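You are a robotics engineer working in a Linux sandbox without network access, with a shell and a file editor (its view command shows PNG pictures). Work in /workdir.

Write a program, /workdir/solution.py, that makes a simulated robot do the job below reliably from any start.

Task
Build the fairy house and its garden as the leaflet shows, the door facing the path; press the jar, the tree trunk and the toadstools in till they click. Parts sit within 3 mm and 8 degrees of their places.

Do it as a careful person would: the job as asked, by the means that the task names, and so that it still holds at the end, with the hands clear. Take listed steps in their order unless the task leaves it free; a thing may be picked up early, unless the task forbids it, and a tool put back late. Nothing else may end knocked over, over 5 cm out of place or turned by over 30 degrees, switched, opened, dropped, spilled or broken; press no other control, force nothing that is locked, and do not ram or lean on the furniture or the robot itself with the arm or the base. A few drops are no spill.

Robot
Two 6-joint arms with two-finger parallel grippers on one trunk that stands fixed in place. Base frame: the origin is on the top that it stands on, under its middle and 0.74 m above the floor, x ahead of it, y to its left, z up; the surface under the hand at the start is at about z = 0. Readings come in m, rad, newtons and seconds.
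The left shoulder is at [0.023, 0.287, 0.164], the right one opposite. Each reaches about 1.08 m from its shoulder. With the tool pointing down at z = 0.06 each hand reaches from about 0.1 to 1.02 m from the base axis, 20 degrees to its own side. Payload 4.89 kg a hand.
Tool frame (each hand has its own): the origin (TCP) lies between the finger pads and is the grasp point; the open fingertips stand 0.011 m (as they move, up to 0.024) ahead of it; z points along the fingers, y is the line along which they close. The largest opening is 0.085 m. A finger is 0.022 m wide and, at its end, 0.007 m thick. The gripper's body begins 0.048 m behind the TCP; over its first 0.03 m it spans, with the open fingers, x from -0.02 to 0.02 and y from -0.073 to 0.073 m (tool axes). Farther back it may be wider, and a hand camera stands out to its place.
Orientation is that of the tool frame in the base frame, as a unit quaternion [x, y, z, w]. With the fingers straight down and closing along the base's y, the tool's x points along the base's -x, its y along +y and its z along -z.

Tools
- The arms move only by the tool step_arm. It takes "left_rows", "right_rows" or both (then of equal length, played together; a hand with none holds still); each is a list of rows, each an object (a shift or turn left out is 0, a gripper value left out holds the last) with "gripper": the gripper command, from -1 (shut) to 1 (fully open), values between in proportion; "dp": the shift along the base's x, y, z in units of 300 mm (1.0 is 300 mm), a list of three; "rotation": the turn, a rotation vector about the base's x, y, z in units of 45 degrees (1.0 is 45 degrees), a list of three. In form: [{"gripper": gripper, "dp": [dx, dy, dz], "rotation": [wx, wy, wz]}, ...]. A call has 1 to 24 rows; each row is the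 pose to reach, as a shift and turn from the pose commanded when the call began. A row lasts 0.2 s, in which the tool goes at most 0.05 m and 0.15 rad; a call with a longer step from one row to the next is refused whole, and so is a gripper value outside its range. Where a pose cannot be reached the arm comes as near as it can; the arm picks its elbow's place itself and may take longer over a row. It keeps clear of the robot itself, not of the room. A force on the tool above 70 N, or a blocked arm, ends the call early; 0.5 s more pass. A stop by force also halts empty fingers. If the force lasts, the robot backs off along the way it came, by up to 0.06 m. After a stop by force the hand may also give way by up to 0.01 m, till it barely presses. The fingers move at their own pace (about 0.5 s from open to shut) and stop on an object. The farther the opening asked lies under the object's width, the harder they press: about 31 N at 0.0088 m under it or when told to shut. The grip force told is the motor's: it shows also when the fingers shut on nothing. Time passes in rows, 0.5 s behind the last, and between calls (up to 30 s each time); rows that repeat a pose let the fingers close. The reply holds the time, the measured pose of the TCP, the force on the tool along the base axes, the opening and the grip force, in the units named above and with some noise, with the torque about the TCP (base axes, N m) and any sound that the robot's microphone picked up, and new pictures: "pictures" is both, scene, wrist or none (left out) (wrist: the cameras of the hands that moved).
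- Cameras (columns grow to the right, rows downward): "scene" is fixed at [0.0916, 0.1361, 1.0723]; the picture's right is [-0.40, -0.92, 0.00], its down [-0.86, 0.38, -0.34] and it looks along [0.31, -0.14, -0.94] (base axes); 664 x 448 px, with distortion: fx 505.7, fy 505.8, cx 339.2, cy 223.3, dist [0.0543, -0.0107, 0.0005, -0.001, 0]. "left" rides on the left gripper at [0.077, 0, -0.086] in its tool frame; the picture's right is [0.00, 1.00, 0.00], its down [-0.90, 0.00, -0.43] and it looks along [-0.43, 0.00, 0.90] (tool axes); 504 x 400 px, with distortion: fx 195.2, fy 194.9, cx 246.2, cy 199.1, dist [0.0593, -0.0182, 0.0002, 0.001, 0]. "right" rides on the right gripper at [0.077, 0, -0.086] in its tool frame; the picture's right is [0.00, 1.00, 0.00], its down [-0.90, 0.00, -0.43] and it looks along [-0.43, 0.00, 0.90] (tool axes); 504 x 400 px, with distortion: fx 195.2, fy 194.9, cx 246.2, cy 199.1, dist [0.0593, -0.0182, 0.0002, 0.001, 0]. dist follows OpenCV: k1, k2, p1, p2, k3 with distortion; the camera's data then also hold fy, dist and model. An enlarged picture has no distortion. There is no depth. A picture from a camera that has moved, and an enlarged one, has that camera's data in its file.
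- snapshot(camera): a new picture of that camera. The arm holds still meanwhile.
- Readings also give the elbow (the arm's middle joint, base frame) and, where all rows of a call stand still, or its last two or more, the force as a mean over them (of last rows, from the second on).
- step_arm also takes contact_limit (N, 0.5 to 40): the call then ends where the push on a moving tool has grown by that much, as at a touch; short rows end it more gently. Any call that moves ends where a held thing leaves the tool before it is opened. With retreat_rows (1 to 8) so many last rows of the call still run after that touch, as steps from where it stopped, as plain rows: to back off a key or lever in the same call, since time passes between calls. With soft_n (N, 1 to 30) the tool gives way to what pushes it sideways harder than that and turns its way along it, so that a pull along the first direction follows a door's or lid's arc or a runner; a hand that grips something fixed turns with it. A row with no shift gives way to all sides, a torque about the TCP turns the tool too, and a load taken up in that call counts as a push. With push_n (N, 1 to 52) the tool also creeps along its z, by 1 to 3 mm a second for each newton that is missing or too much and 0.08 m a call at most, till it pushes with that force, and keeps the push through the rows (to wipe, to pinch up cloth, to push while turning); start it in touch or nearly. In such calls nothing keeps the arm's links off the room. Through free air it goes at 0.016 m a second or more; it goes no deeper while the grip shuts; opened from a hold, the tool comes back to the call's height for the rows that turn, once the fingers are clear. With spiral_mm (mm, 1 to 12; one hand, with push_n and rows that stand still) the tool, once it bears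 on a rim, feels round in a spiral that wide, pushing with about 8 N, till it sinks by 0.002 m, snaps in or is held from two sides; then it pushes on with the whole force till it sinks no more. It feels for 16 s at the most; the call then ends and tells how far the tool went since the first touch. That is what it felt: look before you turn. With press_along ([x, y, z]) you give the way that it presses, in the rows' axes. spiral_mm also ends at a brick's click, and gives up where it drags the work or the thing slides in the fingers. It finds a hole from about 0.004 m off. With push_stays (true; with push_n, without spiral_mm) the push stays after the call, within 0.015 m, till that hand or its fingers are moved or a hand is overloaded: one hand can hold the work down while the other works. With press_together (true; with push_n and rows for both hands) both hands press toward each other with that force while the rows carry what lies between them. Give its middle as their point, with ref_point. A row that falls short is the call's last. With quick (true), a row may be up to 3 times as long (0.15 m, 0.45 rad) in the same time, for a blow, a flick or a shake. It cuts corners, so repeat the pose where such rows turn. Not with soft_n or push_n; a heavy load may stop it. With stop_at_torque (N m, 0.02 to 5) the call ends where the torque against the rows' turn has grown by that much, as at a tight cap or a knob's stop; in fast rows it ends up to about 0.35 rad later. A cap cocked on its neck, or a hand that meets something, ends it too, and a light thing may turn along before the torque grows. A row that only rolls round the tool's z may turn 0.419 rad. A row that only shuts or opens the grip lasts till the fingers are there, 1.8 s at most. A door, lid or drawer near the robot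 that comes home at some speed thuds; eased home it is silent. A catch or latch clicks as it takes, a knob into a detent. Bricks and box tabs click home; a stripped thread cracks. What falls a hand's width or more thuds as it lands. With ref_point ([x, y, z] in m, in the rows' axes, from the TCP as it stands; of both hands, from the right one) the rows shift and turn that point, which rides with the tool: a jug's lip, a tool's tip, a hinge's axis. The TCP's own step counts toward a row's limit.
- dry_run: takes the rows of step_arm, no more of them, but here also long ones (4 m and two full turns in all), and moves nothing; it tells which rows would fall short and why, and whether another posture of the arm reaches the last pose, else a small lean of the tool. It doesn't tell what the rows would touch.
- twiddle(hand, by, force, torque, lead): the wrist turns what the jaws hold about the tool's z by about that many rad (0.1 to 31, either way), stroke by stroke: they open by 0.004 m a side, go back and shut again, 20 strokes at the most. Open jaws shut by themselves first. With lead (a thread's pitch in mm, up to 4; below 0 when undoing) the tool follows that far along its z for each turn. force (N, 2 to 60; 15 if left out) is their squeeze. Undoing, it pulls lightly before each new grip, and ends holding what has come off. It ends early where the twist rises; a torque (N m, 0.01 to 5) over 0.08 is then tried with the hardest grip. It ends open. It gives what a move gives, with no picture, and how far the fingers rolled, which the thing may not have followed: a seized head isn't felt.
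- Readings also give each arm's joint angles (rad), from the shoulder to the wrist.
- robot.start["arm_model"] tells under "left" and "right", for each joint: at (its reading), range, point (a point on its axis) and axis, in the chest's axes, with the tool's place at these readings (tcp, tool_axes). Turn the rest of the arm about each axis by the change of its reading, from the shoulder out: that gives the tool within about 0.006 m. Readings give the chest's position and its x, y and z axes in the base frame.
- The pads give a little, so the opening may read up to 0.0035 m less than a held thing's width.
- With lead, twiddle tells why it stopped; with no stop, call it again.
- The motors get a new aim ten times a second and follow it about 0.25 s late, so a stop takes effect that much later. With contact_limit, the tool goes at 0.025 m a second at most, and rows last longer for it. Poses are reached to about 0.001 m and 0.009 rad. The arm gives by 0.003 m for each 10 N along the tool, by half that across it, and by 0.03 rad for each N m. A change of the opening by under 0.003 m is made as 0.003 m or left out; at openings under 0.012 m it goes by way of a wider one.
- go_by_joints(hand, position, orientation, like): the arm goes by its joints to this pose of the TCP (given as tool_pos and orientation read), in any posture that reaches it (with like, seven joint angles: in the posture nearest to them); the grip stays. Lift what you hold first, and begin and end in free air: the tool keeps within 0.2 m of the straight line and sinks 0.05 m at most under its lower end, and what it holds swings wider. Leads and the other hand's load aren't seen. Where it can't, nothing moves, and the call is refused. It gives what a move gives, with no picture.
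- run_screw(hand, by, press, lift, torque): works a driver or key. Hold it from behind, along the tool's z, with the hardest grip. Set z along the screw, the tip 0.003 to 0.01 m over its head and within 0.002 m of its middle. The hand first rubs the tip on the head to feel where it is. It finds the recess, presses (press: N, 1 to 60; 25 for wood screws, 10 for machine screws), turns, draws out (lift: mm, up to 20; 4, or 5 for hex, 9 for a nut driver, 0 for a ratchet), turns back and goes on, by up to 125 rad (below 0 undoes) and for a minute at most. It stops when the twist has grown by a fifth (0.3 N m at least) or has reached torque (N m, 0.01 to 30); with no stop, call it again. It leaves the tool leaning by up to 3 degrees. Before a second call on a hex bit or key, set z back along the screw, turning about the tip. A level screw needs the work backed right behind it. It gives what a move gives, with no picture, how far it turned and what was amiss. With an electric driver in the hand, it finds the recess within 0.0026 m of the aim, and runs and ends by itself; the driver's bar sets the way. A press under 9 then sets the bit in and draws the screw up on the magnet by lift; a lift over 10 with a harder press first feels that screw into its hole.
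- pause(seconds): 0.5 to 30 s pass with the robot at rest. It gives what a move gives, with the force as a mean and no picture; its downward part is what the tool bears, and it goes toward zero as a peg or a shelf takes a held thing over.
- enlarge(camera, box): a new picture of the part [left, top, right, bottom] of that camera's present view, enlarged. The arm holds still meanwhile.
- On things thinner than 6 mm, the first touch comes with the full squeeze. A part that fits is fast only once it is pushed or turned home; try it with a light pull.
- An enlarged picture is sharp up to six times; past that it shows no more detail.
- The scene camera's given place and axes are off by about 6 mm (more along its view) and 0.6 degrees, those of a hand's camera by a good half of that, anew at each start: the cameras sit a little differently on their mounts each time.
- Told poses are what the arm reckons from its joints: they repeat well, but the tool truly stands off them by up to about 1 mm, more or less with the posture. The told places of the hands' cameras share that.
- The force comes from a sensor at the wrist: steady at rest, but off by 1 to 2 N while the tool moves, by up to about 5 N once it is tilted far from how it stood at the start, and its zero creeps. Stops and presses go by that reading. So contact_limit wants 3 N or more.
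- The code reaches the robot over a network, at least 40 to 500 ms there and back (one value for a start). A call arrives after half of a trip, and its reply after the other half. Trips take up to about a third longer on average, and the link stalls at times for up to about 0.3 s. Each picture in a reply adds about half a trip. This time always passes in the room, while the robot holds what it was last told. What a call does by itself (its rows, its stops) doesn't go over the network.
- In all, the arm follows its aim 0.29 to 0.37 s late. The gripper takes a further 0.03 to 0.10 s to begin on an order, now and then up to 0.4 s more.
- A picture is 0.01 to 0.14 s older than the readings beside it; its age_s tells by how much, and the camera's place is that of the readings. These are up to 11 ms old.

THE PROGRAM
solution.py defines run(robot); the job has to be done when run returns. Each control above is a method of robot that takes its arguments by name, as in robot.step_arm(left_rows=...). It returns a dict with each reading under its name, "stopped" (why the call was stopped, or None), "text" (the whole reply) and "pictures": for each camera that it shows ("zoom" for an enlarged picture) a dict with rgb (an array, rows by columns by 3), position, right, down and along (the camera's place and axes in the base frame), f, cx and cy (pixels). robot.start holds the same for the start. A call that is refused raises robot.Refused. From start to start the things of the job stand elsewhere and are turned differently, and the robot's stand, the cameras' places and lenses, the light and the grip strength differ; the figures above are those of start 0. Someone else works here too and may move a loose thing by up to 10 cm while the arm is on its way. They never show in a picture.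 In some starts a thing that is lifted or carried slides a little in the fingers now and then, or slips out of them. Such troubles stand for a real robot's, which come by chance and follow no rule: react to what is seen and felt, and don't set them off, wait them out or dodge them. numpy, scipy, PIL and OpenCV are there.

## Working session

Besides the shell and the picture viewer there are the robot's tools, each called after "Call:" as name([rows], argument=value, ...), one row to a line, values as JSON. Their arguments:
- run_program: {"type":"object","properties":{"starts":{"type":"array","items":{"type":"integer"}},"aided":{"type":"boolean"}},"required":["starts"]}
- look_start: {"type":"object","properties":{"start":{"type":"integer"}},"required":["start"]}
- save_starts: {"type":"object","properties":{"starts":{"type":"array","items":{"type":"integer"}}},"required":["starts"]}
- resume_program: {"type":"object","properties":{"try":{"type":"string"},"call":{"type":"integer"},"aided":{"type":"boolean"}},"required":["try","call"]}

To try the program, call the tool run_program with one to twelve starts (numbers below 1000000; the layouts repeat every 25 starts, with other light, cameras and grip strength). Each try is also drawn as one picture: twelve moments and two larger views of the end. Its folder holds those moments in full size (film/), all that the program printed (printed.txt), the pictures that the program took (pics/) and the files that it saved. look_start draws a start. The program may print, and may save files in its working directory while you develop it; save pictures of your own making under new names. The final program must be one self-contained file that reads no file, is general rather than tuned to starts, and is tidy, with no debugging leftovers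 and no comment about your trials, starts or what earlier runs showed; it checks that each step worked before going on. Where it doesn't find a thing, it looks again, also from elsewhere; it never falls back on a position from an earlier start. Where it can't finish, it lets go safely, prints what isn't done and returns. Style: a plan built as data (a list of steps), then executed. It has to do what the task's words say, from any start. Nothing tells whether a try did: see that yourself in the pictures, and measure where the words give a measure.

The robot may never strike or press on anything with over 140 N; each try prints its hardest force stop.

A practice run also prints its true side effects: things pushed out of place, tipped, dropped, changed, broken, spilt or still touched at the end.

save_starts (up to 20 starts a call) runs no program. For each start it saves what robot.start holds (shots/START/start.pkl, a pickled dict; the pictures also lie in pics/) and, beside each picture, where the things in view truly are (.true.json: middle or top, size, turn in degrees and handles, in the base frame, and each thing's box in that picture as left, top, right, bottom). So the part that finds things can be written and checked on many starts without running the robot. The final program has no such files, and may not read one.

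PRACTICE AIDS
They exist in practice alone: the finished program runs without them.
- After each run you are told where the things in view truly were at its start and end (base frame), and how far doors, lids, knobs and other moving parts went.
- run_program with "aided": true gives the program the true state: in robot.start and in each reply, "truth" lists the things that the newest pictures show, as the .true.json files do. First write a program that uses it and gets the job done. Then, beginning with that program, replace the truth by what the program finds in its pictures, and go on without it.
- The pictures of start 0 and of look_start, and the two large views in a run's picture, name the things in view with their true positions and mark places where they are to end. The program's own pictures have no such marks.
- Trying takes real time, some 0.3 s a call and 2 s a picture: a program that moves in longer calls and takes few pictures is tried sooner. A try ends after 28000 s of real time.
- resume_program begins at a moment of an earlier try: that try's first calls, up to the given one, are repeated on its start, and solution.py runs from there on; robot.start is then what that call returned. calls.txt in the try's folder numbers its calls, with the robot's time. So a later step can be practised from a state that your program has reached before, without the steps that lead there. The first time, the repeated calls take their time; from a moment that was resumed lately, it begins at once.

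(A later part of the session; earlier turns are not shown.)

```bash
cd /workdir; cat src/50_view.py src/70_find.py
```

```text
# ---------------------------------------------------------------- taking pictures

PICTURE = np.array([504, 400])
LEANS = [direction(azimuth, lean) for lean in (14, 27, 45) for azimuth in range(0, 360, 30)] + [UP]
LOOKS = np.array([tool_facing(yaw, pitch) for yaw in range(-180, 180, 20) for pitch in (-30, -15, 0, 15, 30, 45)])


class View:
    """An undistorted picture from a hand's camera, with the pose of the camera and of the hand."""

    def __init__(self, picture, hand, mount, tool, opening):
        self.rgb = np.asarray(picture["rgb"], np.uint8)
        self.focal, self.middle = picture["f"], np.array([picture["cx"], picture["cy"]])
        self.told = shift(*picture["position"])
        self.told[:3, :3] = np.c_[picture["right"], picture["down"], picture["along"]]
        self.camera = self.told @ mount
        self.hand, self.tool, self.opening = hand, tool, opening
        self.smooth = cv2.GaussianBlur(self.rgb.astype(np.float32), (0, 0), 0.9)
        self.size = np.array(self.rgb.shape[1::-1])
        self.spread = np.degrees(np.arctan(norm(self.size) / 2 / self.focal))
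        self.cast = np.zeros(3, np.float32)
        self.balance(self.smooth[::8, ::8].reshape(-1, 3))

    def balance(self, sample):
        """Finds the picture's colour cast and exposure from the large surfaces in it."""
        self.cast[2] = np.median(tints(sample)[:, 2])
        for _ in range(3):
            chances = self.likeness(sample)[:, GROUNDS, None]
            off = tints(sample)[:, None] - self.cast - MEANS[GROUNDS]
            self.cast += np.sum(chances * off, axis=(0, 1)) / (chances.sum() + 0.1 * len(sample))

    @property
    def eye(self):
        return self.camera[:3, 3]

    def project(self, points):
        local = (points - self.eye) @ self.camera[:3, :3]
        return local[..., :2] / np.maximum(local[..., 2:], 0.01) * self.focal + self.middle

    def shows(self, pixels, border=2):
        return ((pixels > border) & (pixels < self.size - 1 - border)).all(axis=-1)

    def ray(self, pixels):
        return np.insert((pixels - self.middle) / self.focal, 2, 1.0, axis=-1) @ self.camera[:3, :3].T

    def likeness(self, rgb):
        """For each pixel, the chance that it shows each of the colours."""
        seen, weights = tints(rgb).reshape(-1, 3) - self.cast, SPREADS ** -2
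        off = seen ** 2 @ weights.T - 2 * seen @ (MEANS * weights).T + np.sum(MEANS ** 2 * weights, axis=1)
        odds = (1 + off / 6) ** -4.5 / SPREADS.prod(axis=1)
        return (odds @ PASSES_FOR / odds.sum(axis=1, keepdims=True)).reshape(*rgb.shape[:-1], -1)


class Eyes:
    def __init__(self, robot, arms):
        self.robot, self.arms, self.room = robot, arms, arms.room
        self.mounts = {hand: np.eye(4) for hand in PARKED}

    def shoot(self, hand, target, radius):
        """An enlarged picture of the ball round a target, from where the hand is."""
        lens, tool = self.robot.start["pictures"][hand], self.arms.tool(hand)
        local = moved(inv(tool @ CAMERA), target)[0]
        half = np.clip(lens["f"] * radius / local[2], PICTURE[1] / 12, PICTURE[1] / 2) * PICTURE / PICTURE[1]
        middle = np.clip(local[:2] / local[2] * lens["f"] + (lens["cx"], lens["cy"]), half, PICTURE - half)
        box = [int(round(edge)) for edge in (*(middle - half), *(middle + half))]
        picture = self.robot.enlarge(camera=hand, box=box)["pictures"]["zoom"]
        return View(picture, hand, self.mounts[hand], tool, self.arms.opening(hand))

    def viewpoint(self, hand, target, radius, distance, taken=(), lean=27, thing=None):
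        """A free tool pose for seeing a target: from a new side, at about this lean, and with little travel."""
        sides = np.array(LEANS)
        cost = np.abs(angle(sides, UP) - lean) / 15 + 2 * self.room.whims(len(sides))
        for view in taken:
            cost = cost + np.maximum(0, 48 - angle(sides, view.eye - target)) / 6
        sight = target + sides[:, None] * np.arange(0.012, 0.25, 0.004)[:, None]
        cost = cost + 3 * sum(~self.room.relief(thing).below(sight, margin, 0) for margin in (0, 0.01))
        tools, costs = [], []
        for (way, way_cost), farther in product(zip(sides, cost), (0, 0.03, 0.06, 0.1)):
            cameras = shift(*(target + way * (distance + farther))) @ LOOKS @ shift(*-CAMERA[:3, 3])
            local = -way @ (cameras @ CAMERA)[:, :3, :3]
            spread = np.degrees(np.arctan(radius / (distance + farther)))
            across, down = np.degrees(np.arctan2(local[:, :2], local[:, 2:])).T
            framed = (down + min(spread, 22) < 6) & (down > -32) & (np.abs(across) < max(40 - spread, 14))
            tools.append(cameras[framed])
            costs.append((way_cost + 20 * farther + np.abs(across) / 40 + np.abs(down + 14) / 40)[framed])
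        tools, costs = np.concatenate(tools), np.concatenate(costs)
        travel = joints_for(hand, tools) - joints_for(hand, self.arms.tool(hand))
        costs = costs + np.nan_to_num(norm(travel, axis=1), nan=99) + angle(tools[:, :3, 2], -UP) / 40
        for best in islice(self.usable(hand, tools, np.argsort(costs), target, radius), 8):
            if self.arms.way(hand, self.arms.tool(hand), tools[best]) is not None:
                return tools[best], costs[best]
        return None, np.inf

    def usable(self, hand, tools, order, target, radius):
        """Goes through the numbers of the tool poses that are free and have the target in sight."""
        for batch in np.array_split(order, len(order) // 50 + 1):
            for opening in (WIDEST, 0):
                batch = batch[self.room.aloft(hand, tools[batch], opening, spare=SPARE)]
            if len(batch):
                yield from batch[self.room.in_sight(hand, tools[batch], target, radius)]

    def look(self, hand, target, radius, distance=0.22, **wishes):
        """Goes to a viewpoint and takes a picture; the other hand takes over if this one cannot get there."""
        tool, cost = self.viewpoint(hand, target, radius, distance, **wishes)
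        if cost > 9:
            other_tool, other_cost = self.viewpoint(OTHER[hand], target, radius, distance, **wishes)
            if other_cost + 4 < cost:
                hand, tool = OTHER[hand], other_tool
        if tool is None:
            raise Setback("no camera can be brought to see the place")
        self.arms.go(hand, tool)
        self.arms.grip(hand, WIDEST)
        return self.shoot(hand, target, radius)


# ---------------------------------------------------------------- keeping track of the things

SURE, LIKELY = 0.5, 0.34                 # scores of a match
CONVINCING = 0.62                        # merit of a match
SIDES = {"left": 1, "right": -1}
TABLE_MIDDLE = np.array([0.4, 0.05, 0.0])
MOUNT_PLAY = np.array([0.003] * 3 + [0.006] * 3)
LEVEL_NUDGE = np.array([0.003, 0.003, 1e-4, 1e-6, 1e-6, 0.03])
SLIDE = np.array([0.003, 0.0003, 0.003, 0.015, 0.15, 0.03])
SLIDE_OF_A_BALL = np.array([0.004, 0.0003, 0.004, 0.015, 0.015, 0.015])
SWIVEL = np.array([0.001, 0.0005, 0.001, 0.1, 0.05, 0.15])
LONG_SLIDES = [shift(z=0.006), shift(z=-0.006), shift(x=0.005), shift(x=-0.005)]
SEARCH_ORDER = ["roof", "crown", "arch", "trunk", "pot", "bird", "yellow toadstool", "red toadstool", "jar", "candle",
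                "fence"]


class Finder:
    """Keeps the poses of the things in the room up to date."""

    def __init__(self, eyes):
        self.eyes, self.arms, self.room = eyes, eyes.arms, eyes.room

    def hand_for(self, place):
        beside = place[1] - (TABLE_MIDDLE if self.room.slab.pose is None else self.room.slab.centre)[1]
        return self.arms.active if self.arms.active and abs(beside) < 0.13 else "left" if beside >= 0 else "right"

    def sweep(self, place, radius, distance, count, taken=(), **wishes):
        """Pictures of a place from several sides."""
        views = []
        for _ in range(count):
            hand = self.hand_for(place)
            views.append(self.eyes.look(hand, place, radius, distance, taken=[*taken, *views], **wishes))
        return views

    def find_support(self, thing, views, place, span, least=CONVINCING):
        others = [other for other in self.room.known(thing) if not other.built]
        match = pinpoint(thing, best_views(views, place, 5), others, place, span, Relief([]), 4)
        if match.merit > least:
            self.move(thing, match.pose)
        return match.merit > least

    def move(self, thing, pose):
        """Notes a new pose; what is built on the slab goes with it."""
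        for part in self.room.parts:
            if thing is self.room.slab and part.built:
                part.pose = pose @ inv(thing.pose) @ part.pose
        thing.pose = pose

    def find_slab(self):
        """Finds the slab and the leaflet from high up; the more pictures there are, the paler the leaflet may be."""
        views, slab = [], self.room.slab
        for across, least in ((0, CONVINCING), (0.12, 0.55), (-0.12, 0.45)):
            views += self.sweep(TABLE_MIDDLE + (0, across, 0), 0.34, 0.42, 2, views, lean=14)
            if (self.find_support(slab, views, TABLE_MIDDLE, 0.24)
                    and self.find_support(self.room.leaflet, views, slab.centre + (0.2, 0, 0), 0.2, least)):
                return views
        raise Setback("the slab and the leaflet are not to be seen")

    def check_slab(self):
        """Measures the slab's pose anew, and gives the pictures."""
        slab = self.room.slab
        views = self.sweep(slab.centre + 0.02 * UP, 0.15, 0.32, 3)
        fit = refine(slab, slab.pose, views, self.room.known(slab), FLATLY)
        if fit.support > 0.45:
            self.move(slab, fit.pose)
        elif not self.find_support(slab, views, slab.centre, 0.13):
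            raise Setback("the slab is not to be seen")
        return views

    def calibrate(self, hand):
        """Measures how a camera sits on its hand, from pictures of the slab with the hand turned several ways."""
        slab, views = self.room.slab, []
        for yaw, azimuth in ((-70, 90), (0, 180), (70, 270), (0, 0)):
            eyes = [slab.centre + distance * direction(azimuth, lean) for lean in (14, 0) for distance in (0.27, 0.31)]
            facing = tool_facing(yaw + 25 * SIDES[hand]) @ shift(*-CAMERA[:3, 3])
            tools = np.array([shift(*eye) @ facing for eye in eyes])
            for tool in tools[self.room.aloft(hand, tools, WIDEST, spare=SPARE)][:1]:
                self.arms.go(hand, tool)
                views.append(self.eyes.shoot(hand, slab.centre, 0.13))
        if len(views) < 2 or not self.find_support(slab, views, slab.centre, 0.04):
            raise Setback("the slab is not where it was")
        reaches = (7, 6, 4, 3, 2, 1.2, 0.8, 0.8)
        fit = refine(slab, slab.pose, views, [], FLATLY, reaches=reaches, mount_leeway=MOUNT_PLAY)
        if fit.support < 0.45:
            raise Setback("the pictures of the slab do not agree")
        slab.pose, self.eyes.mounts[hand] = fit.pose, self.eyes.mounts[hand] @ fit.mount
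        return views

    def map_the_table(self):
        """Finds the slab, the leaflet, the two boards and all parts."""
        views, slab, leaflet, beside = self.find_slab(), self.room.slab, self.room.leaflet, {}
        for hand, side in SIDES.items():
            views += self.calibrate(hand)
            beside[hand] = slab.centre + (-0.03, 0.27 * side, 0)
            views += self.sweep(beside[hand], 0.2, 0.38, 3)
        views += self.sweep(slab.centre, 0.2, 0.38, 2)
        for view in views:
            view.camera = view.told @ self.eyes.mounts[view.hand]
        leaflet.pose = refine(leaflet, leaflet.pose, views, [slab], FLATLY, reaches=(8, 5, 3, 2)).pose
        for hand, place in beside.items():
            board = self.room.things[hand + " board"]
            if not (self.find_support(board, views, place, 0.15)
                    or self.find_support(board, self.sweep(place, 0.3, 0.42, 3, views), place, 0.25)):
                raise Setback(f"the {board.name} is not to be seen")
        self.search(views, slab.centre, 0.6)
        self.search_everywhere(views)

    def search(self, views, place, span):
        """Looks for the missing parts in some pictures, and goes closer where these leave a doubt."""
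        room = self.room
        for least, kind in product((SURE, LIKELY), SEARCH_ORDER):
            wanted = [part for part in room.missing() if part.kind == kind]
            for hunch in hunches(wanted[0], views, room.known(), place, span, 3 + 2 * len(wanted)) if wanted else ():
                match = pinpoint(wanted[0], best_views(views, hunch), room.known(), hunch, 0.027, room.ground(hunch), 2)
                if match.score > least:
                    wanted[0].pose = match.pose
                    if least == SURE or self.examine(wanted[0]):
                        wanted.pop(0)
                if not wanted:
                    break

    def search_everywhere(self, taken=()):
        for ahead, across in product((0.05, -0.13), (-0.2, -0.4, 0, 0.2, 0.4)):
            if self.room.missing():
                place = self.room.slab.centre + (ahead, across, 0)
                with suppress(Setback):
                    self.search(self.sweep(place, 0.15, 0.32, 3, taken), place, 0.2)

    def examine(self, thing):
        """Looks closely at a part where it is thought to be, and tells whether it is there."""
        place, others, jar = thing.centre, self.room.known(thing), thing.kind == "jar"
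        views = []

        def look(count, lean):
            views.extend(self.sweep(place, thing.radius + 0.022, 0.22, count, views, thing=thing, lean=lean))

        for count in (2, 1):
            look(count, 45 if jar else 27)
            match = pinpoint(thing, views, others, place, 0.02, self.room.ground(place), guesses=[thing.pose])
            if not 0.25 < match.score < SURE + 0.05:
                break
        if match.score < LIKELY + 0.06:
            thing.pose, thing.trail = None, (place,)
            return False
        pose = match.pose
        if thing.kind == "bird":
            pose = refine(thing, pose @ turn("z", beak_turn(thing, pose, views)), views, others).pose
            pose = pose @ turn("z", beak_turn(thing, pose, views))
        if thing.kind == "crown" and not self.room.things["bird"].built:
            while (bored := along_the_bore(thing, pose, views)) is None and len(views) < 6:
                look(1, 45)
            pose = pose if bored is None else refine(thing, bored, views, others).pose
        pose = self.room.settled(thing, thing.upright(pose))
        if jar:
            pose = max(pose, pose @ UPENDED, key=lambda way: stonework(way, views))
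            while (door := door_turn(pose, views)) is None and pose[2, 2] > 0.99 and len(views) < 6:
                look(1, 45)
            thing.facing_known = door is not None and pose[2, 2] > 0.99
            pose = pose @ turn("z", door or 0)
        thing.pose = pose
        return True

    def look_round(self, place):
        """Checks the loose parts near a place, and searches there for those that are missing."""
        views = self.sweep(place, 0.15, 0.32, 3)
        doubtful = {part: part.pose for part in self.room.parts
                    if part.pose is not None and not part.built and len(near := best_views(views, part.centre)) > 1
                    and agreement(part, part.pose, near, self.room.known(part)) < 0.25}
        for part in doubtful:
            part.pose = None
        self.search(views, place, 0.22)
        for part, pose in doubtful.items():
            part.pose = pose if part.pose is None else part.pose

    def locate(self, thing):
        """Measures a part's pose, searching ever wider if it is not where it was."""
        if thing.pose is not None and self.examine(thing):
            return
        for place in [*thing.trail, None]:
            self.search_everywhere() if place is None else self.look_round(place * (1, 1, 0))
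            if thing.pose is not None and self.examine(thing):
                return
        raise Setback(f"the {thing.name} is not to be seen")

    def track(self, thing, hand, place, radius, held=()):
        """Checks from where the hand is that a thing has not been moved, and corrects a part's place.

        A thing that the part in the hand hides is taken to be where it was.
        """
        view = self.eyes.shoot(hand, place, radius)
        others = [*self.room.known(thing), *held]
        fit = refine(thing, thing.pose, [view], others, LEVEL_NUDGE, reaches=(3, 2, 1.2, 0.8, 0.8))
        if held and fit.hidden:
            return
        if fit.support < 0.35 or norm(moved(fit.pose, thing.middle)[0] - thing.centre) > 0.004:
            thing.built = False
            raise Setback(f"the {thing.name} is not where it was")
        thing.pose = thing.pose if thing is self.room.slab else fit.pose

    def in_hand(self, thing, hand, grip, by_the_head):
        """The tool's pose in the frame of the part that it holds, which may have slid from `grip`."""
        tool = self.arms.tool(hand)
        view = self.eyes.shoot(hand, moved(tool @ inv(grip), thing.middle)[0], thing.radius + 0.012)
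        pads = tool @ shift(-0.008 * by_the_head, 0, fingertip(view.opening) - 0.007)
        leeway = SWIVEL if by_the_head else SLIDE_OF_A_BALL if thing.kind == "crown" else SLIDE
        fits = [refine(thing, tool @ slide @ inv(grip), [view], self.room.known(), leeway, pads,
                       reaches=(4, 3, 2, 1.2, 0.8, 0.6)) for slide in [shift()] + ([] if by_the_head else LONG_SLIDES)]
        fit = max(fits, key=lambda fit: fit.support + 0.08 * (fit is fits[0]))
        if fit.support < 0.35:
            raise Setback(f"the {thing.name} has slid in the fingers")
        seen = inv(fit.pose) @ tool
        return turn("z", heading(grip[:3, 1]) - heading(seen[:3, 1])) @ seen
```

```bash
cd /workdir; cat src/75_grasp.py
```

```text
# ---------------------------------------------------------------- choosing grasps

# The holds of a pad on a spot, with their costs: how far the spot lies off its middle, and behind its tip.
OFFSETS, DEPTHS = {0: 0, -4: 0.4, 4: 0.4, -7: 1.2, 7: 1.2}, {7: 0, 10: 0.1, 4.5: 0.6, 3: 1.5}
FULL = {(offset, depth): OFFSETS[offset] + DEPTHS[depth] for depth in DEPTHS for offset in OFFSETS}
CORNER = {(offset, 1.5): 0 for offset in (-8.5, -7, 7, 8.5)}

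# A grip, in millimetres and degrees: the height on the part's axis that the pads close on, the part's width there,
# the turns of the closing line about that axis (None for any), the most pitch, how little it is liked, and the holds.
Grip = namedtuple("Grip", "height width turns pitch cost holds", defaults=(None, 140, 0, FULL))
ANY_TURN = range(0, 360, 15)
GRIPS = {
    "candle": [Grip(13, 35.8)],
    "jar": [Grip(62, 58, pitch=60), Grip(46, 58, cost=0.2)],
    "yellow toadstool": [Grip(31, 26)],
    "red toadstool": [Grip(31, 26)],
    "trunk": [Grip(42, 14.3), Grip(28, 15.5, cost=0.5)],
    "crown": [Grip(19, 42.8)],
    "bird": [Grip(18.3, 16.3, (70, 80, 90, 100, 110, 250, 260, 270, 280, 290))],
    "roof": [Grip(43, 21, pitch=15)],
    "pot": [Grip(26, 16)],
    "fence": [Grip(32, 6.3, (0, 180), 30), Grip(27, 58, (90, 270), cost=1), Grip(33, 58, (90, 270), 90, 4, CORNER)],
    "arch": [Grip(62, 8.6, (0, 180), 30), Grip(38, 42.6, (90, 270), cost=1), Grip(42, 42.6, (90, 270), 90, 4, CORNER)],
}
BIRD_NECK, HEAD_AND_BEAK = 0.0256, 0.014
LYING = {"jar": 90, "yellow toadstool": 73, "red toadstool": 73, "trunk": 88, "pot": 86, "candle": 90, "bird": 84}
RODS = ("pot", "trunk", "candle")
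SLACK, MOST_LEAN, MOST_SLANT = 0.004, 92, 0.45
DROPS = {0: 0, 0.003: 1.5, 0.006: 4}                 # how far above its seat a part may be let go, and the cost

# Tool poses in the part's frame, their costs, the width between the pads, and how far it may shrink as they shut.
Family = namedtuple("Family", "tools costs width shrink", defaults=(0.0,))
Move = namedtuple("Move", "cost hand grip family pick_opening end put_opening")


def closing_turns(pose, choice):
    """The turns about a part's axis, out of a choice or else any, at which the closing line lies about level."""
    up = pose[2, :3]
    turns = (heading(up) if norm(up[:2]) > 0.01 else 0) + np.array(ANY_TURN) if choice is None else choice
    return [yaw for yaw in turns if abs(up @ turn("z", yaw)[:3, 1]) < (0.06 if choice is None else MOST_SLANT)]


def head_grasps(bird, pose):
    """The families of grasps that take a lying bird by its head and beak, with the pads' edges clear of its tail."""
    head = bird.points[bird.points[:, 2] > BIRD_NECK]
    for yaw in closing_turns(pose, None) if pose[2, 2] < 0.5 else ():
        across = head @ turn("z", yaw)[:3, 1]
        width, middle = min(np.ptp(across), HEAD_AND_BEAK), (across.min() + across.max()) / 2
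        pitches, depths = np.array(list(product((82, 86, 90, 97, 104, 110), (7.5, 6.5, 5.5, 4.5)))).T
        tools = [shift(z=BIRD_NECK) @ tool_facing(yaw, pitch) @ shift(0.011, middle, depth * MM - fingertip(width))
                 for pitch, depth in zip(pitches, depths)]
        yield Family(np.array(tools), 8 - depths, width)


def grasps(thing, pose):
    """The families of grasps by which a part in a pose can be put into its seat."""
    for grip in GRIPS[thing.kind]:
        turns, width = closing_turns(pose, grip.turns), grip.width * MM
        pitches = [pitch for pitch in np.arange(-135, 136, 7.5) if abs(pitch) <= grip.pitch]
        aims = np.array([shift(z=grip.height * MM) @ tool_facing(yaw, pitch) for yaw in turns for pitch in pitches])
        nudges = np.array([shift(offset * MM, 0, depth * MM - fingertip(width)) for offset, depth in grip.holds])
        if len(aims):
            costs = grip.cost + np.tile([*grip.holds.values()], len(aims))
            yield Family((aims[:, None] @ nudges).reshape(-1, 4, 4), costs, width)
    if thing.kind == "bird":
        yield from head_grasps(thing, pose)


def skew_grasps(thing, pose):
    """The families of grasps that are a little askew on a lying rod, which the pads turn straight as they shut."""
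    lying = thing.kind in RODS and pose[2, 2] < 0.5
    for family, skew in product(grasps(thing, pose) if lying else (), (-8, 8, -15, 15)):
        to_pads = shift(z=fingertip(family.width) - 0.007)
        pads = pose @ family.tools @ to_pads
        pads[:, :3, :3] = turn("z", skew)[:3, :3] @ pads[:, :3, :3]
        tools = inv(pose) @ pads @ inv(to_pads)
        width = 2 * np.abs(moved(inv(tools), thing.points)[..., 1]).max()
        yield Family(tools, family.costs + abs(skew) / 8, width, width - family.width)


def contacts(points, up):
    """Where closing pads meet some points, and how unsafe that hold is; all is given from between the fingertips."""
    x, y, z = points.T
    well_inside = (np.abs(x) < 0.0085) & (z < -0.0025) & (z > -0.033)
    under = [(np.abs(x - drop * up[0]) < 0.0125) & (z - drop * up[2] < 0.0015) for drop in np.arange(0, 0.03, 0.005)]
    if not well_inside.any() or z[under[0]].min() < -0.055:
        return 0, 0, np.inf
    low, high = y[well_inside].min(), y[well_inside].max()
    a, b = (points[well_inside & (np.abs(y - side) < 0.0004), ::2] for side in (low, high))
    askew = norm(np.maximum(np.maximum(a.min(axis=0) - b.max(axis=0), b.min(axis=0) - a.max(axis=0)), 0))
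    in_the_way = np.ptp(y[np.any(under, axis=0)]) - (high - low)
    on_tips = sum(norm(np.ptp(patch, axis=0)) < 0.002 for patch in (a, b))
    return low, high, (8 * askew / max(high - low, MM)) ** 2 + 5 * in_the_way / MM + 3 * on_tips


def pinches(thing, pose, most_unsafe):
    """The families of other grasps, with a level closing line, for getting a part out of a tight place."""
    points = moved(pose, np.vstack([piece.wire(thing.radius / 20) for piece in thing.pieces if piece.faces is None]))
    sites, centre = moved(pose, np.outer(np.linspace(0, 2, 7), thing.middle)), moved(pose, thing.middle)[0]
    found, floor = {}, points[:, 2].min() + 2 * UNDER_FINGERS
    asides = MM * np.array([0, -3, 3, -6, 6, -8, 8])
    for site, yaw, pitch, aside in product(sites, ANY_TURN, range(-51, 52, 17), asides):
        tips = shift(*site) @ tool_facing(heading(pose[:3, 2]) + yaw, pitch) @ shift(aside, 0, 0.007)
        tips = raised(tips, floor + 0.011 * abs(tips[2, 0]))
        low, high, cost = contacts(moved(inv(tips), points), tips[2, :3])
        if cost < most_unsafe and 0.005 < (width := round((high - low) / 0.002) * 0.002) < WIDEST - SLACK:
            cost += 1 + 60 * norm(np.cross(site - centre, tips[:3, 1])) + (aside / 0.006) ** 2
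            tool = inv(pose) @ tips @ shift(0, (low + high) / 2, -fingertip(width))
            found.setdefault(width, []).append((tool, cost))
    return [Family(*map(np.array, zip(*grips)), width) for width, grips in found.items()]


def lean_cost(ups, tools):
    """The cost of each tool pose (rows) for each way that may be up in the part's frame (columns)."""
    lean, sideways = np.degrees(np.arccos(np.clip(-tools[:, :3, 2] @ ups.T, -1, 1))), np.abs(tools[:, :3, 1] @ ups.T)
    return np.where((lean < MOST_LEAN) & (sideways < MOST_SLANT), 0.5 * (lean / 30) ** 2 + 10 * sideways, np.inf)


def tightness(room):
    return np.interp(room, (0, *FINGER_ROOM), (1e3, 2, 0.8, 0.3, 0))


class Planner:
    """Chooses a hand and a grasp."""

    def __init__(self, arms):
        self.arms, self.room = arms, arms.room

    def best_move(self, thing, start, ends, families):
        """The best way of taking a part from one pose to any of some others; None if there is none."""
        best, ends = None, np.array(ends).reshape(-1, 4, 4)
        ups, which = np.unique(ends[:, 2, :3].round(4), axis=0, return_inverse=True)
        for family in families if len(ends) else ():
            costs = family.costs + self.room.whims(len(family.costs))
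            costs = costs[:, None] + lean_cost(start[None, 2, :3], family.tools) + lean_cost(ups, family.tools)
            least = costs.min(axis=1)
            costs[costs > least[:, None] + 2] = np.inf
            order = np.argsort(least)[:np.isfinite(least).sum()]
            batches = np.array_split(order, len(order) * max(len(ends) // len(ups), 8) // 1500 + 1)
            for batch, hand in product(batches, PARKED):
                if len(batch) == 0 or best and least[batch[0]] + 0.3 > best.cost:
                    break
                pairs = costs[batch][:, which.ravel()]
                move = self.best_of(thing, hand, start, ends, family, family.tools[batch], pairs)
                best = move if move and (best is None or move.cost < best.cost) else best
        return best

    def best_of(self, thing, hand, start, ends, family, grips, costs):
        opening = family.width + SLACK
        pick_room = self.room.finger_room(hand, start @ grips, opening, thing)
        rows, columns = np.nonzero(np.isfinite(costs) & (pick_room > 0)[:, None])
        if len(rows) == 0:
            return None
        puts = ends[columns] @ grips[rows]
        put_room = self.room.finger_room(hand, puts, opening, thing)
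        first, last = joints_for(hand, start @ grips[rows]), joints_for(hand, puts)
        effort = np.nan_to_num(0.15 * norm(last - first, axis=1) + 0.02 * (first[:, 5] ** 2 + last[:, 5] ** 2))
        effort += 0.2 * (hand != self.arms.active)
        total = costs[rows, columns] + tightness(pick_room[rows]) + tightness(put_room) + effort
        best = total.argmin()
        if put_room[best] == 0:
            return None
        pick_opening, put_opening = (min(opening + room, WIDEST) for room in (pick_room[rows[best]], put_room[best]))
        return Move(total[best], hand, grips[rows[best]], family, pick_opening, ends[columns[best]], put_opening)

    def rests(self, thing, attitudes, turns=range(0, 360, 30)):
        """Poses in which a part rests on a free spot in one of these attitudes."""
        centred = [shift(*-moved(attitude, thing.middle)[0]) @ attitude for attitude in attitudes]
        resting = [shift(z=-moved(attitude, thing.points)[:, 2].min()) @ attitude for attitude in centred]
        return [shift(*spot) @ turn("z", yaw) @ attitude
                for spot in self.room.free_spots(thing, 6) for yaw in turns for attitude in resting]

    def best_drop(self, thing, start, choices, families):
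        """The best move to a pose or to just above it.  `choices` holds lists of poses under their extra costs."""
        best = None
        for (cost, ends), (drop, drop_cost) in product(choices.items(), DROPS.items()):
            if best is None or cost + drop_cost + 1 < best.cost:
                move = self.best_move(thing, start, shift(z=drop) @ np.reshape(ends, (-1, 4, 4)), families)
                if move and (best is None or move.cost + cost + drop_cost < best.cost):
                    best = move._replace(cost=move.cost + cost + drop_cost)
        return best

    def finishing_move(self, thing, start, goals):
        """The best move to a goal; a lying bird may first go in facing any way."""
        choices = {0: goals}
        if thing.kind == "bird" and start[2, 2] < 0.9:
            choices[1.5] = [goals[0] @ turn("z", yaw) for yaw in ANY_TURN]
        return self.best_drop(thing, start, choices, list(grasps(thing, start)))

    def detour(self, thing, goals, stops, families):
        """The move to a stop from which a finishing move is possible.

        If the best stop is of no use, an upright part tries other spots, and a lying one other bearings.
        """
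        for _ in range(12):
            move = self.best_move(thing, thing.pose, stops, families)
            if move is None or self.finishing_move(thing, move.end, goals):
                return move
            varied = 3 if move.end[2, 2] > 0.99 else 2
            stops = [stop for stop in stops if norm(stop[:3, varied] - move.end[:3, varied]) > MM]
        return None

    def pinches(self, thing):
        """Other grasps; after some setbacks only the safe ones."""
        return pinches(thing, thing.pose, 16 if self.room.whim < 1 else 6)

    def aside(self, thing):
        """A move that puts a part on a free spot, lying as it does now."""
        stops = self.rests(thing, [thing.pose], range(0, 360, 60))
        return self.best_move(thing, thing.pose, stops, [*grasps(thing, thing.pose), *self.pinches(thing)])

    def plan(self, thing, goals):
        """The move to a goal or, failing that, to a pose from which there is a better way on; None if there is none."""
        if move := self.finishing_move(thing, thing.pose, goals):
            return move
        rolls = closing_turns(thing.pose, None) if thing.kind in LYING else ()
        lying = self.rests(thing, [turn("y", -LYING[thing.kind]) @ turn("z", -roll) for roll in rolls])
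        elsewhere = self.rests(thing, [thing.pose])
        return (self.detour(thing, goals, lying or elsewhere, list(grasps(thing, thing.pose)))
                or self.detour(thing, goals, elsewhere, list(skew_grasps(thing, thing.pose)))
                or self.detour(thing, goals, elsewhere, self.pinches(thing)) or self.aside(thing))

    def shove(self, thing):
        """A hand, and its first and last pose, for pushing a part into the open with the shut fingertips."""
        points, relief = moved(thing.pose, thing.points), self.room.relief(thing)

        def crowding(azimuth):
            path = points + direction(azimuth, 90) * np.array([0.01, 0.02, 0.04, 0.07, 0.1])[:, None, None]
            in_the_way, nearby = (np.maximum(relief.at(path, margin) - path[..., 2], 0) for margin in (0, 0.02))
            cramped = max(0, CRAMPED - from_shoulders(path[2, 0]))
            return 10 * in_the_way[:3].mean() + nearby.mean() + 0.1 * cramped + MM * self.room.whims(1)[0]

        low, high = points[:, 2].min(), points[:, 2].max()
        for azimuth in sorted(ANY_TURN, key=crowding)[:10]:
            way, tools = direction(azimuth, 90), []
            for pitch, yaw, height in product((0, -20, 20, -45, 45), (90, -90, 0, 180), (low + 0.002, high - 0.006)):
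                tips = shift(*thing.centre[:2], max(height, low + 0.002) + 0.011 * abs(np.sin(np.radians(pitch))))
                tools.append(tips @ tool_facing(azimuth + yaw, pitch) @ shift(z=-fingertip(0)))
            run_up = np.linspace(np.min((points - thing.centre) @ way) - 0.016, 0.015, 8)
            for hand in PARKED:
                rooms = [self.room.finger_room(hand, shift(*way * along) @ tools, 0, thing) for along in run_up]
                rooms.append(self.room.finger_room(hand, shift(*way * run_up[0]) @ tools, 0))
                for tool in np.array(tools)[np.all(rooms, axis=0)][:1]:
                    return hand, shift(*way * run_up[0]) @ tool, shift(*way * run_up[-1]) @ tool
        raise Setback(f"the fingers cannot get at the {thing.name}")
```

```bash
cd /workdir; cat src/80_handle.py src/90_plan.py
```

```text
# ---------------------------------------------------------------- picking up, putting down and pressing

LIGHT_PUSH, FIRM_PUSH, CLICK_PUSH = 9, 17, 40       # newtons
HOLDING = 6                                         # the least grip force on a part, in newtons
DOWN, ON_THE_RIM = 0.003, 0.0085                    # heights above its seat up to which a part is down, or in its hole
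ASTRAY = 0.005                                      # a part that sinks farther from its hole is only tipping over
EMPTY = 0.003                                       # fingers that shut farther hold nothing
STEEP_ENOUGH = 55                                   # degrees from the vertical, up to which a view shows the slab well


class Hands:
    """Handles one part at a time.  A grip is the tool's pose in the frame of the part."""

    def __init__(self, finder):
        self.finder, self.arms, self.room = finder, finder.arms, finder.room
        self.grip = None

    def approach(self, hand, tool, opening):
        """Sets the fingers and brings the hand to hover over a pose."""
        self.arms.take(hand)
        self.arms.grip(hand, opening)
        self.arms.go(hand, self.room.hover(hand, tool, opening))

    def line_up(self, hand, tool):
        self.arms.straight(hand, raised(tool, self.arms.tool(hand)[2, 3]))

    def rise(self, hand):
        tool = self.arms.tool(hand)
        self.arms.straight(hand, self.room.hover(hand, tool, self.arms.opening(hand), self.arms.load), 0.012)

    def hold(self, thing, grip):
        self.room.held, self.grip, thing.pose, thing.built = thing, grip, None, False
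        self.arms.load = moved(inv(grip), thing.points[::max(1, len(thing.points) // 250)])

    def let_go(self, hand, opening):
        thing, pose = self.room.held, self.arms.tool(hand) @ inv(self.grip)
        self.arms.grip(hand, opening)
        thing.pose, self.room.held, self.arms.load = pose, None, None
        self.rise(hand)

    def still_holds(self, hand):
        """Feels whether the part is still between the fingers, and notes it as lost if it is not."""
        self.arms.grip(hand, 0)
        if self.arms.opening(hand) < EMPTY:
            self.room.held.trail += (self.arms.tool(hand)[:3, 3],)
            self.room.held, self.arms.load = None, None
        return self.room.held is not None

    def get_clear(self):
        """After a setback: puts down what the hand may still hold, right where it is, and lifts the hand."""
        hand = self.arms.active
        if self.room.held and self.still_holds(hand):
            tool = self.arms.tool(hand)
            self.arms.lower(hand, shift(z=-moved(tool, self.arms.load)[:, 2].min()) @ tool)
            self.let_go(hand, self.arms.opening(hand) + 0.008)
        elif hand:
            self.rise(hand)

    def straddle(self, thing, move):
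        """Lowers the open fingers round a part; if they meet something, it is taken to lie a little to one side."""
        pose, closing_line = thing.pose, (thing.pose @ move.grip)[:3, 1]
        for aside in (0, 0.0015, -0.0015):
            tool = shift(*aside * closing_line) @ pose @ move.grip
            self.line_up(move.hand, tool)
            if self.arms.lower(move.hand, tool) < 0.002:
                thing.pose = tool @ inv(move.grip)
                return
            self.rise(move.hand)
        raise Setback(f"the fingers met something on their way to the {thing.name}")

    def pick_up(self, thing, move, firmly=True):
        hand, family = move.hand, move.family
        narrowest, widest = max(family.width - family.shrink - 0.005, 0), family.width + 0.0025
        self.approach(hand, thing.pose @ move.grip, move.pick_opening)
        self.finder.track(thing, hand, thing.centre, thing.radius + 0.015)
        self.straddle(thing, move)
        self.arms.grip(hand, 0 if firmly else narrowest)
        width = self.arms.opening(hand)
        if not narrowest < width < widest or self.arms.reading[hand + "_gripper_force"] < HOLDING:
            self.arms.grip(hand, move.pick_opening)
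            raise Setback(f"the fingers closed to {width / MM:.0f} mm on the {thing.name}, which is not as planned")
        thing.trail = (thing.centre,)
        self.hold(thing, inv(thing.pose) @ self.arms.tool(hand))

    def transfer(self, thing, move, step=None):
        """Carries out a move.  `step` is the step of the plan, if the move ends in the part's seat."""
        self.pick_up(thing, move, firmly=step is not None or thing.kind == "jar")
        hand, picked_at = move.hand, self.arms.tool(move.hand)
        try:
            self.rise(hand)
            self.seat(thing, move, step) if step else self.set_down(thing, move, move.end)
        except Setback:
            if self.still_holds(hand):
                self.set_down(thing, move, picked_at @ inv(self.grip))
                self.let_go(hand, move.pick_opening)
            raise
        self.let_go(hand, move.put_opening)

    def adjust(self, thing, move):
        """Carries out a small move without taking the part out of its hole."""
        change = move.end @ inv(thing.pose)
        self.pick_up(thing, move)
        here = self.arms.tool(move.hand)
        target = change @ here
        target[2, 3] = here[2, 3]
        self.arms.run(move.hand, line(here, target, MM), contact_limit=2 * TOUCH)
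        self.let_go(move.hand, move.put_opening)

    def shove(self, thing, hand, start, end):
        """Pushes a part along with the shut fingertips."""
        self.approach(hand, start, 0)
        if self.arms.lower(hand, start) > 0.002:
            raise Setback(f"the fingers met something on their way to the {thing.name}")
        self.arms.run(hand, line(start, end, 0.004), contact_limit=TOUCH)
        reached = self.arms.tool(hand)
        thing.pose = shift(*unit(gap(start, end)[0]) * max(0, norm(gap(start, reached)[0]) - 0.009)) @ thing.pose
        self.arms.straight(hand, line(reached, start, 0.004)[0])
        self.rise(hand)

    def bring(self, thing, move, end):
        """Hovers with a part over a pose."""
        self.arms.go(move.hand, self.room.hover(move.hand, end @ self.grip, move.put_opening, self.arms.load))
        if self.arms.opening(move.hand) < EMPTY:
            raise Setback(f"the {thing.name} has slipped out of the fingers")

    def set_down(self, thing, move, end):
        self.bring(thing, move, end)
        self.line_up(move.hand, end @ self.grip)
        self.arms.lower(move.hand, shift(z=-0.001) @ end @ self.grip)

    def seat(self, thing, move, step):
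        """Takes the part in the hand to its seat and puts it in.  A small slide is at first only partly believed."""
        hand, slab, host = move.hand, self.room.slab, self.room.things[step.host]
        end, by_the_head = move.end.copy(), thing.kind == "bird" and move.family.width <= HEAD_AND_BEAK
        drop, host_clicked = (inv(slab.pose) @ end)[2, 3] - step.height * MM, host.clicked
        for small in (0 if by_the_head else max(0.0045, 0.15 * thing.radius), 0):
            self.bring(thing, move, end)
            seen = self.finder.in_hand(thing, hand, self.grip, by_the_head)
            if norm(gap(inv(seen), inv(self.grip))[0]) > small:
                self.hold(thing, seen)
                self.bring(thing, move, end)
            else:
                self.hold(thing, inv(between(inv(self.grip), inv(seen), [1 / 3])[0]))
            held = [replace(thing, pose=self.arms.tool(hand) @ inv(self.grip))]
            if host is not slab or angle((self.arms.tool(hand) @ CAMERA)[:3, 3] - end[:3, 3], UP) < STEEP_ENOUGH:
                self.finder.track(host, hand, end[:3, 3], 0.09 if host is slab else host.radius + 0.015, held)
            if host is not slab:
                end[:2, 3] = (move.end[:2, 3] + host.top[:2]) / 2
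            target = end @ self.grip
            if not self.room.finger_room(hand, shift(z=0.006) @ target[None], move.family.width, spare=0)[0]:
                raise Setback(f"the {thing.name} has slid too far for its seat")
            self.line_up(hand, target)
            if self.insert(thing, hand, target, drop, step.clicks and drop < MM):
                return
            self.rise(hand)
            if host.clicked != host_clicked:
                raise Setback(f"the {host.name} has come loose")
        raise Setback(f"the {thing.name} does not go into its seat")

    def insert(self, thing, hand, target, drop, clicks):
        """Lowers a part into its hole, feeling for it if need be, and tells whether it went in."""
        arms, clicks_before = self.arms, self.arms.clicks

        def short():
            return arms.above(hand, target) if arms.clicks == clicks_before else 0.0

        arms.lower(hand, shift(z=-0.001 - drop) @ target)
        if short() > DOWN:
            arms.press(hand, LIGHT_PUSH, short())
        if short() > ON_THE_RIM:
            arms.feel_for_hole(hand)
            if short() > ON_THE_RIM or norm(gap(arms.tool(hand), target)[0][:2]) > ASTRAY:
                return False
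        if clicks and arms.clicks == clicks_before:
            arms.press(hand, CLICK_PUSH, short() + 0.003)
        elif short() > DOWN:
            arms.press(hand, FIRM_PUSH, short())
        thing.clicked = clicks and arms.clicks > clicks_before
        return True

    def press_home(self, thing):
        """Presses on top of a part with the shut fingertips."""
        tools = np.array([shift(*thing.top) @ tool_facing(yaw, pitch) @ shift(z=-fingertip(0))
                          for pitch in (0, -15, 15) for yaw in sorted(range(-180, 180, 15), key=abs)])
        for hand in sorted(PARKED, key=lambda hand: hand != self.arms.active):
            for tool in tools[self.room.finger_room(hand, shift(z=-0.008) @ tools, 0, thing) > 0][:1]:
                self.approach(hand, tool, 0)
                if self.arms.lower(hand, shift(z=-0.002) @ tool) > ON_THE_RIM:
                    raise Setback(f"the fingers met something on their way to the {thing.name}")
                self.arms.press(hand, CLICK_PUSH, 0.012)
                thing.clicked = True
                return self.rise(hand)
        raise Setback(f"the fingers cannot press on the {thing.name}")


# ---------------------------------------------------------------- the plan

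# A step: the part, its seat on the slab (millimetres, degrees), what it sits on, and whether it clicks in.
Step = namedtuple("Step", "name kind at height yaw host clicks", defaults=(0, "slab", False))
PLAN = [
    Step("candle", "candle", RING, 28.5),
    Step("jar", "jar", RING, 22, clicks=True),
    Step("yellow toadstool", "yellow toadstool", STOOL_SEATS[0], 11, clicks=True),
    Step("front red toadstool", "red toadstool", STOOL_SEATS[1], 11, clicks=True),
    Step("back red toadstool", "red toadstool", STOOL_SEATS[2], 11, clicks=True),
    Step("tree trunk", "trunk", TRUNK_SEAT, 11, clicks=True),
    Step("tree crown", "crown", TRUNK_SEAT, 62, host="tree trunk"),
    Step("bird", "bird", TRUNK_SEAT, 89, host="tree crown"),
    Step("roof", "roof", RING, 92, host="jar"),
    Step("chimney pot", "pot", RING, 131, host="roof"),
    Step("left side fence", "fence", (-107, -14), 11, 90),
    Step("left front fence", "fence", (-72, -68), 11),
    Step("right front fence", "fence", (72, -68), 11),
    Step("right side fence", "fence", (107, -14), 11, 90),
    Step("arch", "arch", (0, -68), 11),
]
SAME_TURNS = {"jar": (0,), "bird": (0,), "fence": (0, 180), "arch": (0, 180)}
HIDDEN_AT_THE_END = ("candle", "jar", "trunk")
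NEAR_ENOUGH, STRAIGHT_ENOUGH = 0.003, 8
STRICTNESS = (0.7,) * 5 + (1,) * 7                  # for each attempt at a step, the share of these that is accepted
TROUBLES = (Setback, ValueError, IndexError, cv2.error)


class Builder:
    def __init__(self, robot):
        supports = [Thing(name, name.split()[-1]) for name in ("slab", "leaflet", "left board", "right board")]
        self.room = Room(supports + [Thing(step.name, step.kind) for step in PLAN])
        self.arms = Arms(robot, self.room)
        self.finder = Finder(Eyes(robot, self.arms))
        self.planner, self.hands = Planner(self.arms), Hands(self.finder)

    def seats(self, step):
        seat = self.room.slab.pose @ shift(*np.r_[step.at, step.height] * MM) @ turn("z", step.yaw)
        return [seat @ turn("z", yaw) for yaw in SAME_TURNS.get(step.kind, ANY_TURN)]

    def misfit(self, step):
        """The seat that suits a part's turn best, the shift of the part's middle from it, and the angle."""
        thing = self.room.things[step.name]
        turned, seat = min(((np.degrees(norm(gap(seat, thing.pose)[1])), seat) for seat in self.seats(step)),
                           key=lambda pair: pair[0])
        if step.kind not in SAME_TURNS or thing.clicked and not thing.facing_known:
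            turned = angle(thing.pose[:3, 2], UP)
        elif not thing.facing_known:
            turned = 180
        return seat, thing.centre - moved(seat, thing.middle)[0], turned

    def sits_well(self, step, strictness):
        _, offset, turned = self.misfit(step)
        return norm(offset) < strictness * NEAR_ENOUGH and turned < strictness * STRAIGHT_ENOUGH

    def advance(self, step, strictness):
        """Looks at a part and does the next thing that it needs; tells whether it was found in its seat."""
        thing = self.room.things[step.name]
        self.finder.locate(thing)
        if not self.sits_well(step, strictness) and norm(self.misfit(step)[1]) < 0.008:
            self.finder.check_slab()
        seat, offset, turned = self.misfit(step)
        over_its_hole = norm(offset[:2]) < 0.008 and turned < 25 and thing.radius * norm(thing.pose[:2, 2]) < 0.009
        in_its_hole = over_its_hole and abs(offset[2]) < 0.0015
        if self.sits_well(step, strictness) and thing.clicked == step.clicks:
            thing.built = True
        elif over_its_hole and step.clicks and (offset[2] > 0.0015 or not thing.clicked) and offset[2] < 0.009:
            self.hands.press_home(thing)
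        elif in_its_hole and (move := self.planner.finishing_move(thing, thing.pose, [seat])):
            self.hands.adjust(thing, move)
        else:
            self.carry(step, thing)
        return thing.built

    def carry(self, step, thing):
        """Takes a part to its seat or to a better place to start from, or else makes room round it."""
        thing.clicked, seats = False, self.seats(step)
        if move := self.planner.plan(thing, seats if thing.facing_known else self.planner.rests(thing, [np.eye(4)])):
            into_seat = norm(move.end[:3, 3] - seats[0][:3, 3]) < max(DROPS) + MM
            return self.hands.transfer(thing, move, step if into_seat else None)
        for other in self.room.neighbours(thing):
            if self.finder.examine(other) and (move := self.planner.aside(other)):
                return self.hands.transfer(other, move)
        return self.hands.shove(thing, *self.planner.shove(thing))

    def build(self, step):
        self.room.things[step.name].built, self.room.whim = False, 0.0
        for strictness in STRICTNESS:
            try:
                if self.advance(step, strictness):
                    return
            except TROUBLES as trouble:
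                print(f"{step.name}: {trouble}; trying again")
                self.room.whim += 0.4
                self.recover(step)
                self.mend(step)
        raise Setback(f"the {step.name} could not be put in its place")

    def recover(self, step):
        """Gets the hand clear and checks what else may have moved."""
        thing = self.room.things[step.name]
        with suppress(*TROUBLES):
            self.hands.get_clear()
            self.arms.park()
            self.finder.check_slab()
            if thing.pose is not None:
                self.finder.look_round(thing.centre)

    def mend(self, step):
        """Repeats the earlier steps whose parts may have come loose, and have nothing on top yet."""
        for earlier in PLAN[:PLAN.index(step)]:
            part = self.room.things[earlier.name]
            covered = any(other.host == earlier.name and self.room.things[other.name].built for other in PLAN)
            if not (covered or part.built and part.clicked == earlier.clicks):
                self.build(earlier)

    def prepare(self):
        self.arms.clear_the_table()
        for attempts_left in (2, 1, 0):
            try:
                return self.finder.map_the_table()
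            except TROUBLES:
                self.room.whim += 0.8
                if not attempts_left:
                    raise

    def inspect(self):
        """The steps whose parts no longer seem to sit in their places."""
        views = self.finder.check_slab()
        parts = [(step, self.room.things[step.name]) for step in PLAN if step.kind not in HIDDEN_AT_THE_END]
        return [step for step, part in parts if agreement(part, part.pose, views, self.room.known(part)) < LIKELY]


def run(robot):
    builder = Builder(robot)
    try:
        builder.prepare()
        for step in PLAN:
            builder.build(step)
            builder.mend(step)
        for step in builder.inspect():
            builder.build(step)
        print("The fairy house and its garden are built.")
    except TROUBLES as trouble:
        print(f"Stopped: {trouble}. Not done:", ", ".join(part.name for part in builder.room.parts if not part.built))
    with suppress(*TROUBLES):
        builder.hands.get_clear()
        builder.arms.park()
```

```bash
cd /workdir; cat dev/s67.py dev/s68.py; cat src/00_head.py
```

```text
from s24 import *
import glob,re
ev=[]
for f in sorted(glob.glob('/workdir/runs/0[2-3]*_start*/log.txt')):
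    run=f.split('/')[3]
    if int(run[:3])<24: continue
    ms=[m for l in open(f) if (m:=re.search(r'examine jar pic (\d+) .* tilt 0 dir \S+ yaw (\S+) (True|False) .*true tilt 0 yaw (\S+)',l))]
    if not ms: continue
    R=pickle.load(open(f'/workdir/runs/{run}/rec.pkl','rb'))['rec']
    for m in ms:
        pic=int(m[1]); pose=[p for n,k,p in R[pic]['things'] if n=='jar'][0]
        if pose is None: continue
        idx=[]
        i=pic
        while R[i-1]['tag']=='examine jar' and len(idx)<6 and (not idx or R[i]['t']-R[i-1]['t']<25): idx.insert(0,i); i-=1
        V=[]
        for i in idx:
            r=R[i-1]; T=r['told']; v=View(dict(rgb=cv2.imdecode(np.frombuffer(r['png'],'u1'),1),f=r['f'],cx=r['middle'][0],cy=r['middle'][1],position=T[:3,3],right=T[:3,0],down=T[:3,1],along=T[:3,2]),r['hand'],inv(T)@r['camera'],r['tool'],r['opening']); V.append(v)
        true=pose@turn('z',float(m[4])-heading(pose[:3,0]))
        bands=[unwrap(true,v,DOOR) for v in V]
        ev.append(dict(run=run,pic=pic,err=(float(m[2])-float(m[4])+180)%360-180,known=m[3]=='True',eyes=[moved(inv(true),v.eye)[0] for v in V],
            blue=[np.clip((b[...,1]-b[...,0])/0.35-0.2,0,1).astype('f2') for b,f_ in bands],facing=[f_.astype('f2') for b,f_ in bands]))
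pickle.dump(ev,open('doors.pkl','wb')); print(len(ev))
from load import *
ev=pickle.load(open('doors.pkl','rb'))
for e in ev:
    if e['known'] and abs(e['err'])>=4:
        print(e['run'],e['pic'],round(e['err']),[(round((heading(x)+90+180)%360-180),round(float(angle(x-0.034*UP,UP)))) for x in e['eyes']])
best=np.array([(min(abs((heading(x)+90+180)%360-180) for x in e['eyes']),abs(e['err'])) for e in ev if e['known']])
for a in range(0,90,10):
    m=(best[:,0]>=a)&(best[:,0]<a+10); print(a,m.sum(),best[m,1].mean().round(1) if m.any() else '',best[m,1].max() if m.any() else '')
"""Builds the fairy house and its garden in the leaflet's order.

Every part has a shape model.  The hand cameras fit these models to pictures, a planner
chooses a hand and a grasp that suit both the place where a part lies and its seat, and
each step is looked at afterwards and repeated until the part sits where it should.
Lengths are in metres, except in the tables that say millimetres; poses are 4x4 matrices.
"""
from collections import namedtuple
from contextlib import suppress
from dataclasses import dataclass, replace
from functools import cached_property, lru_cache
from itertools import islice, product

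import cv2
import numpy as np
from numpy.linalg import inv, norm
from scipy import fft
from scipy.spatial import ConvexHull
from scipy.spatial.transform import Rotation

MM = 0.001
UP = np.array([0.0, 0.0, 1.0])


class Setback(Exception):
    """An action did not work out; the caller looks again and tries anew."""


# ---------------------------------------------------------------- geometry

def shift(x=0.0, y=0.0, z=0.0):
    pose = np.eye(4)
    pose[:3, 3] = x, y, z
    return pose


@lru_cache(maxsize=4096)
def turn(axis, degrees):
    pose = np.eye(4)
    pose[:3, :3] = Rotation.from_euler(axis, degrees, degrees=True).as_matrix()
    return pose


def twist(vector):
    """The pose for a shift (first three numbers) and a rotation vector (last three)."""
    pose = shift(*vector[:3])
    pose[:3, :3] = cv2.Rodrigues(np.array(vector[3:], float))[0]
    return pose


def moved(pose, points):
    return points @ np.swapaxes(pose[..., :3, :3], -1, -2) + pose[..., None, :3, 3]


def gap(start, end):
    """The shift and the rotation vector, in base axes, that lead from one pose to another."""
    return end[:3, 3] - start[:3, 3], Rotation.from_matrix(end[:3, :3] @ start[:3, :3].T).as_rotvec()


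def between(start, end, shares):
    """The poses that lie some shares of the way from one pose to another."""
    step, origin = np.r_[gap(start, end)], shift(*start[:3, 3])
    return origin @ np.array([twist(step * share) for share in shares]) @ inv(origin) @ start


def unit(vectors):
    return vectors / np.maximum(norm(vectors, axis=-1, keepdims=True), 1e-12)


def angle(a, b):
    return np.degrees(np.arccos(np.clip(np.sum(unit(a) * unit(b), axis=-1), -1, 1)))


def heading(vector):
    return float(np.degrees(np.arctan2(vector[1], vector[0])))


def direction(azimuth, lean):
    """The unit vector that leans away from the vertical towards an azimuth."""
    return (turn("z", azimuth) @ turn("y", lean))[:3, 2]


def tool_facing(yaw, pitch=0.0):
    """Fingers down, then leant about the closing line, then turned about the vertical."""
    return turn("z", yaw) @ turn("y", 180 + pitch)
```

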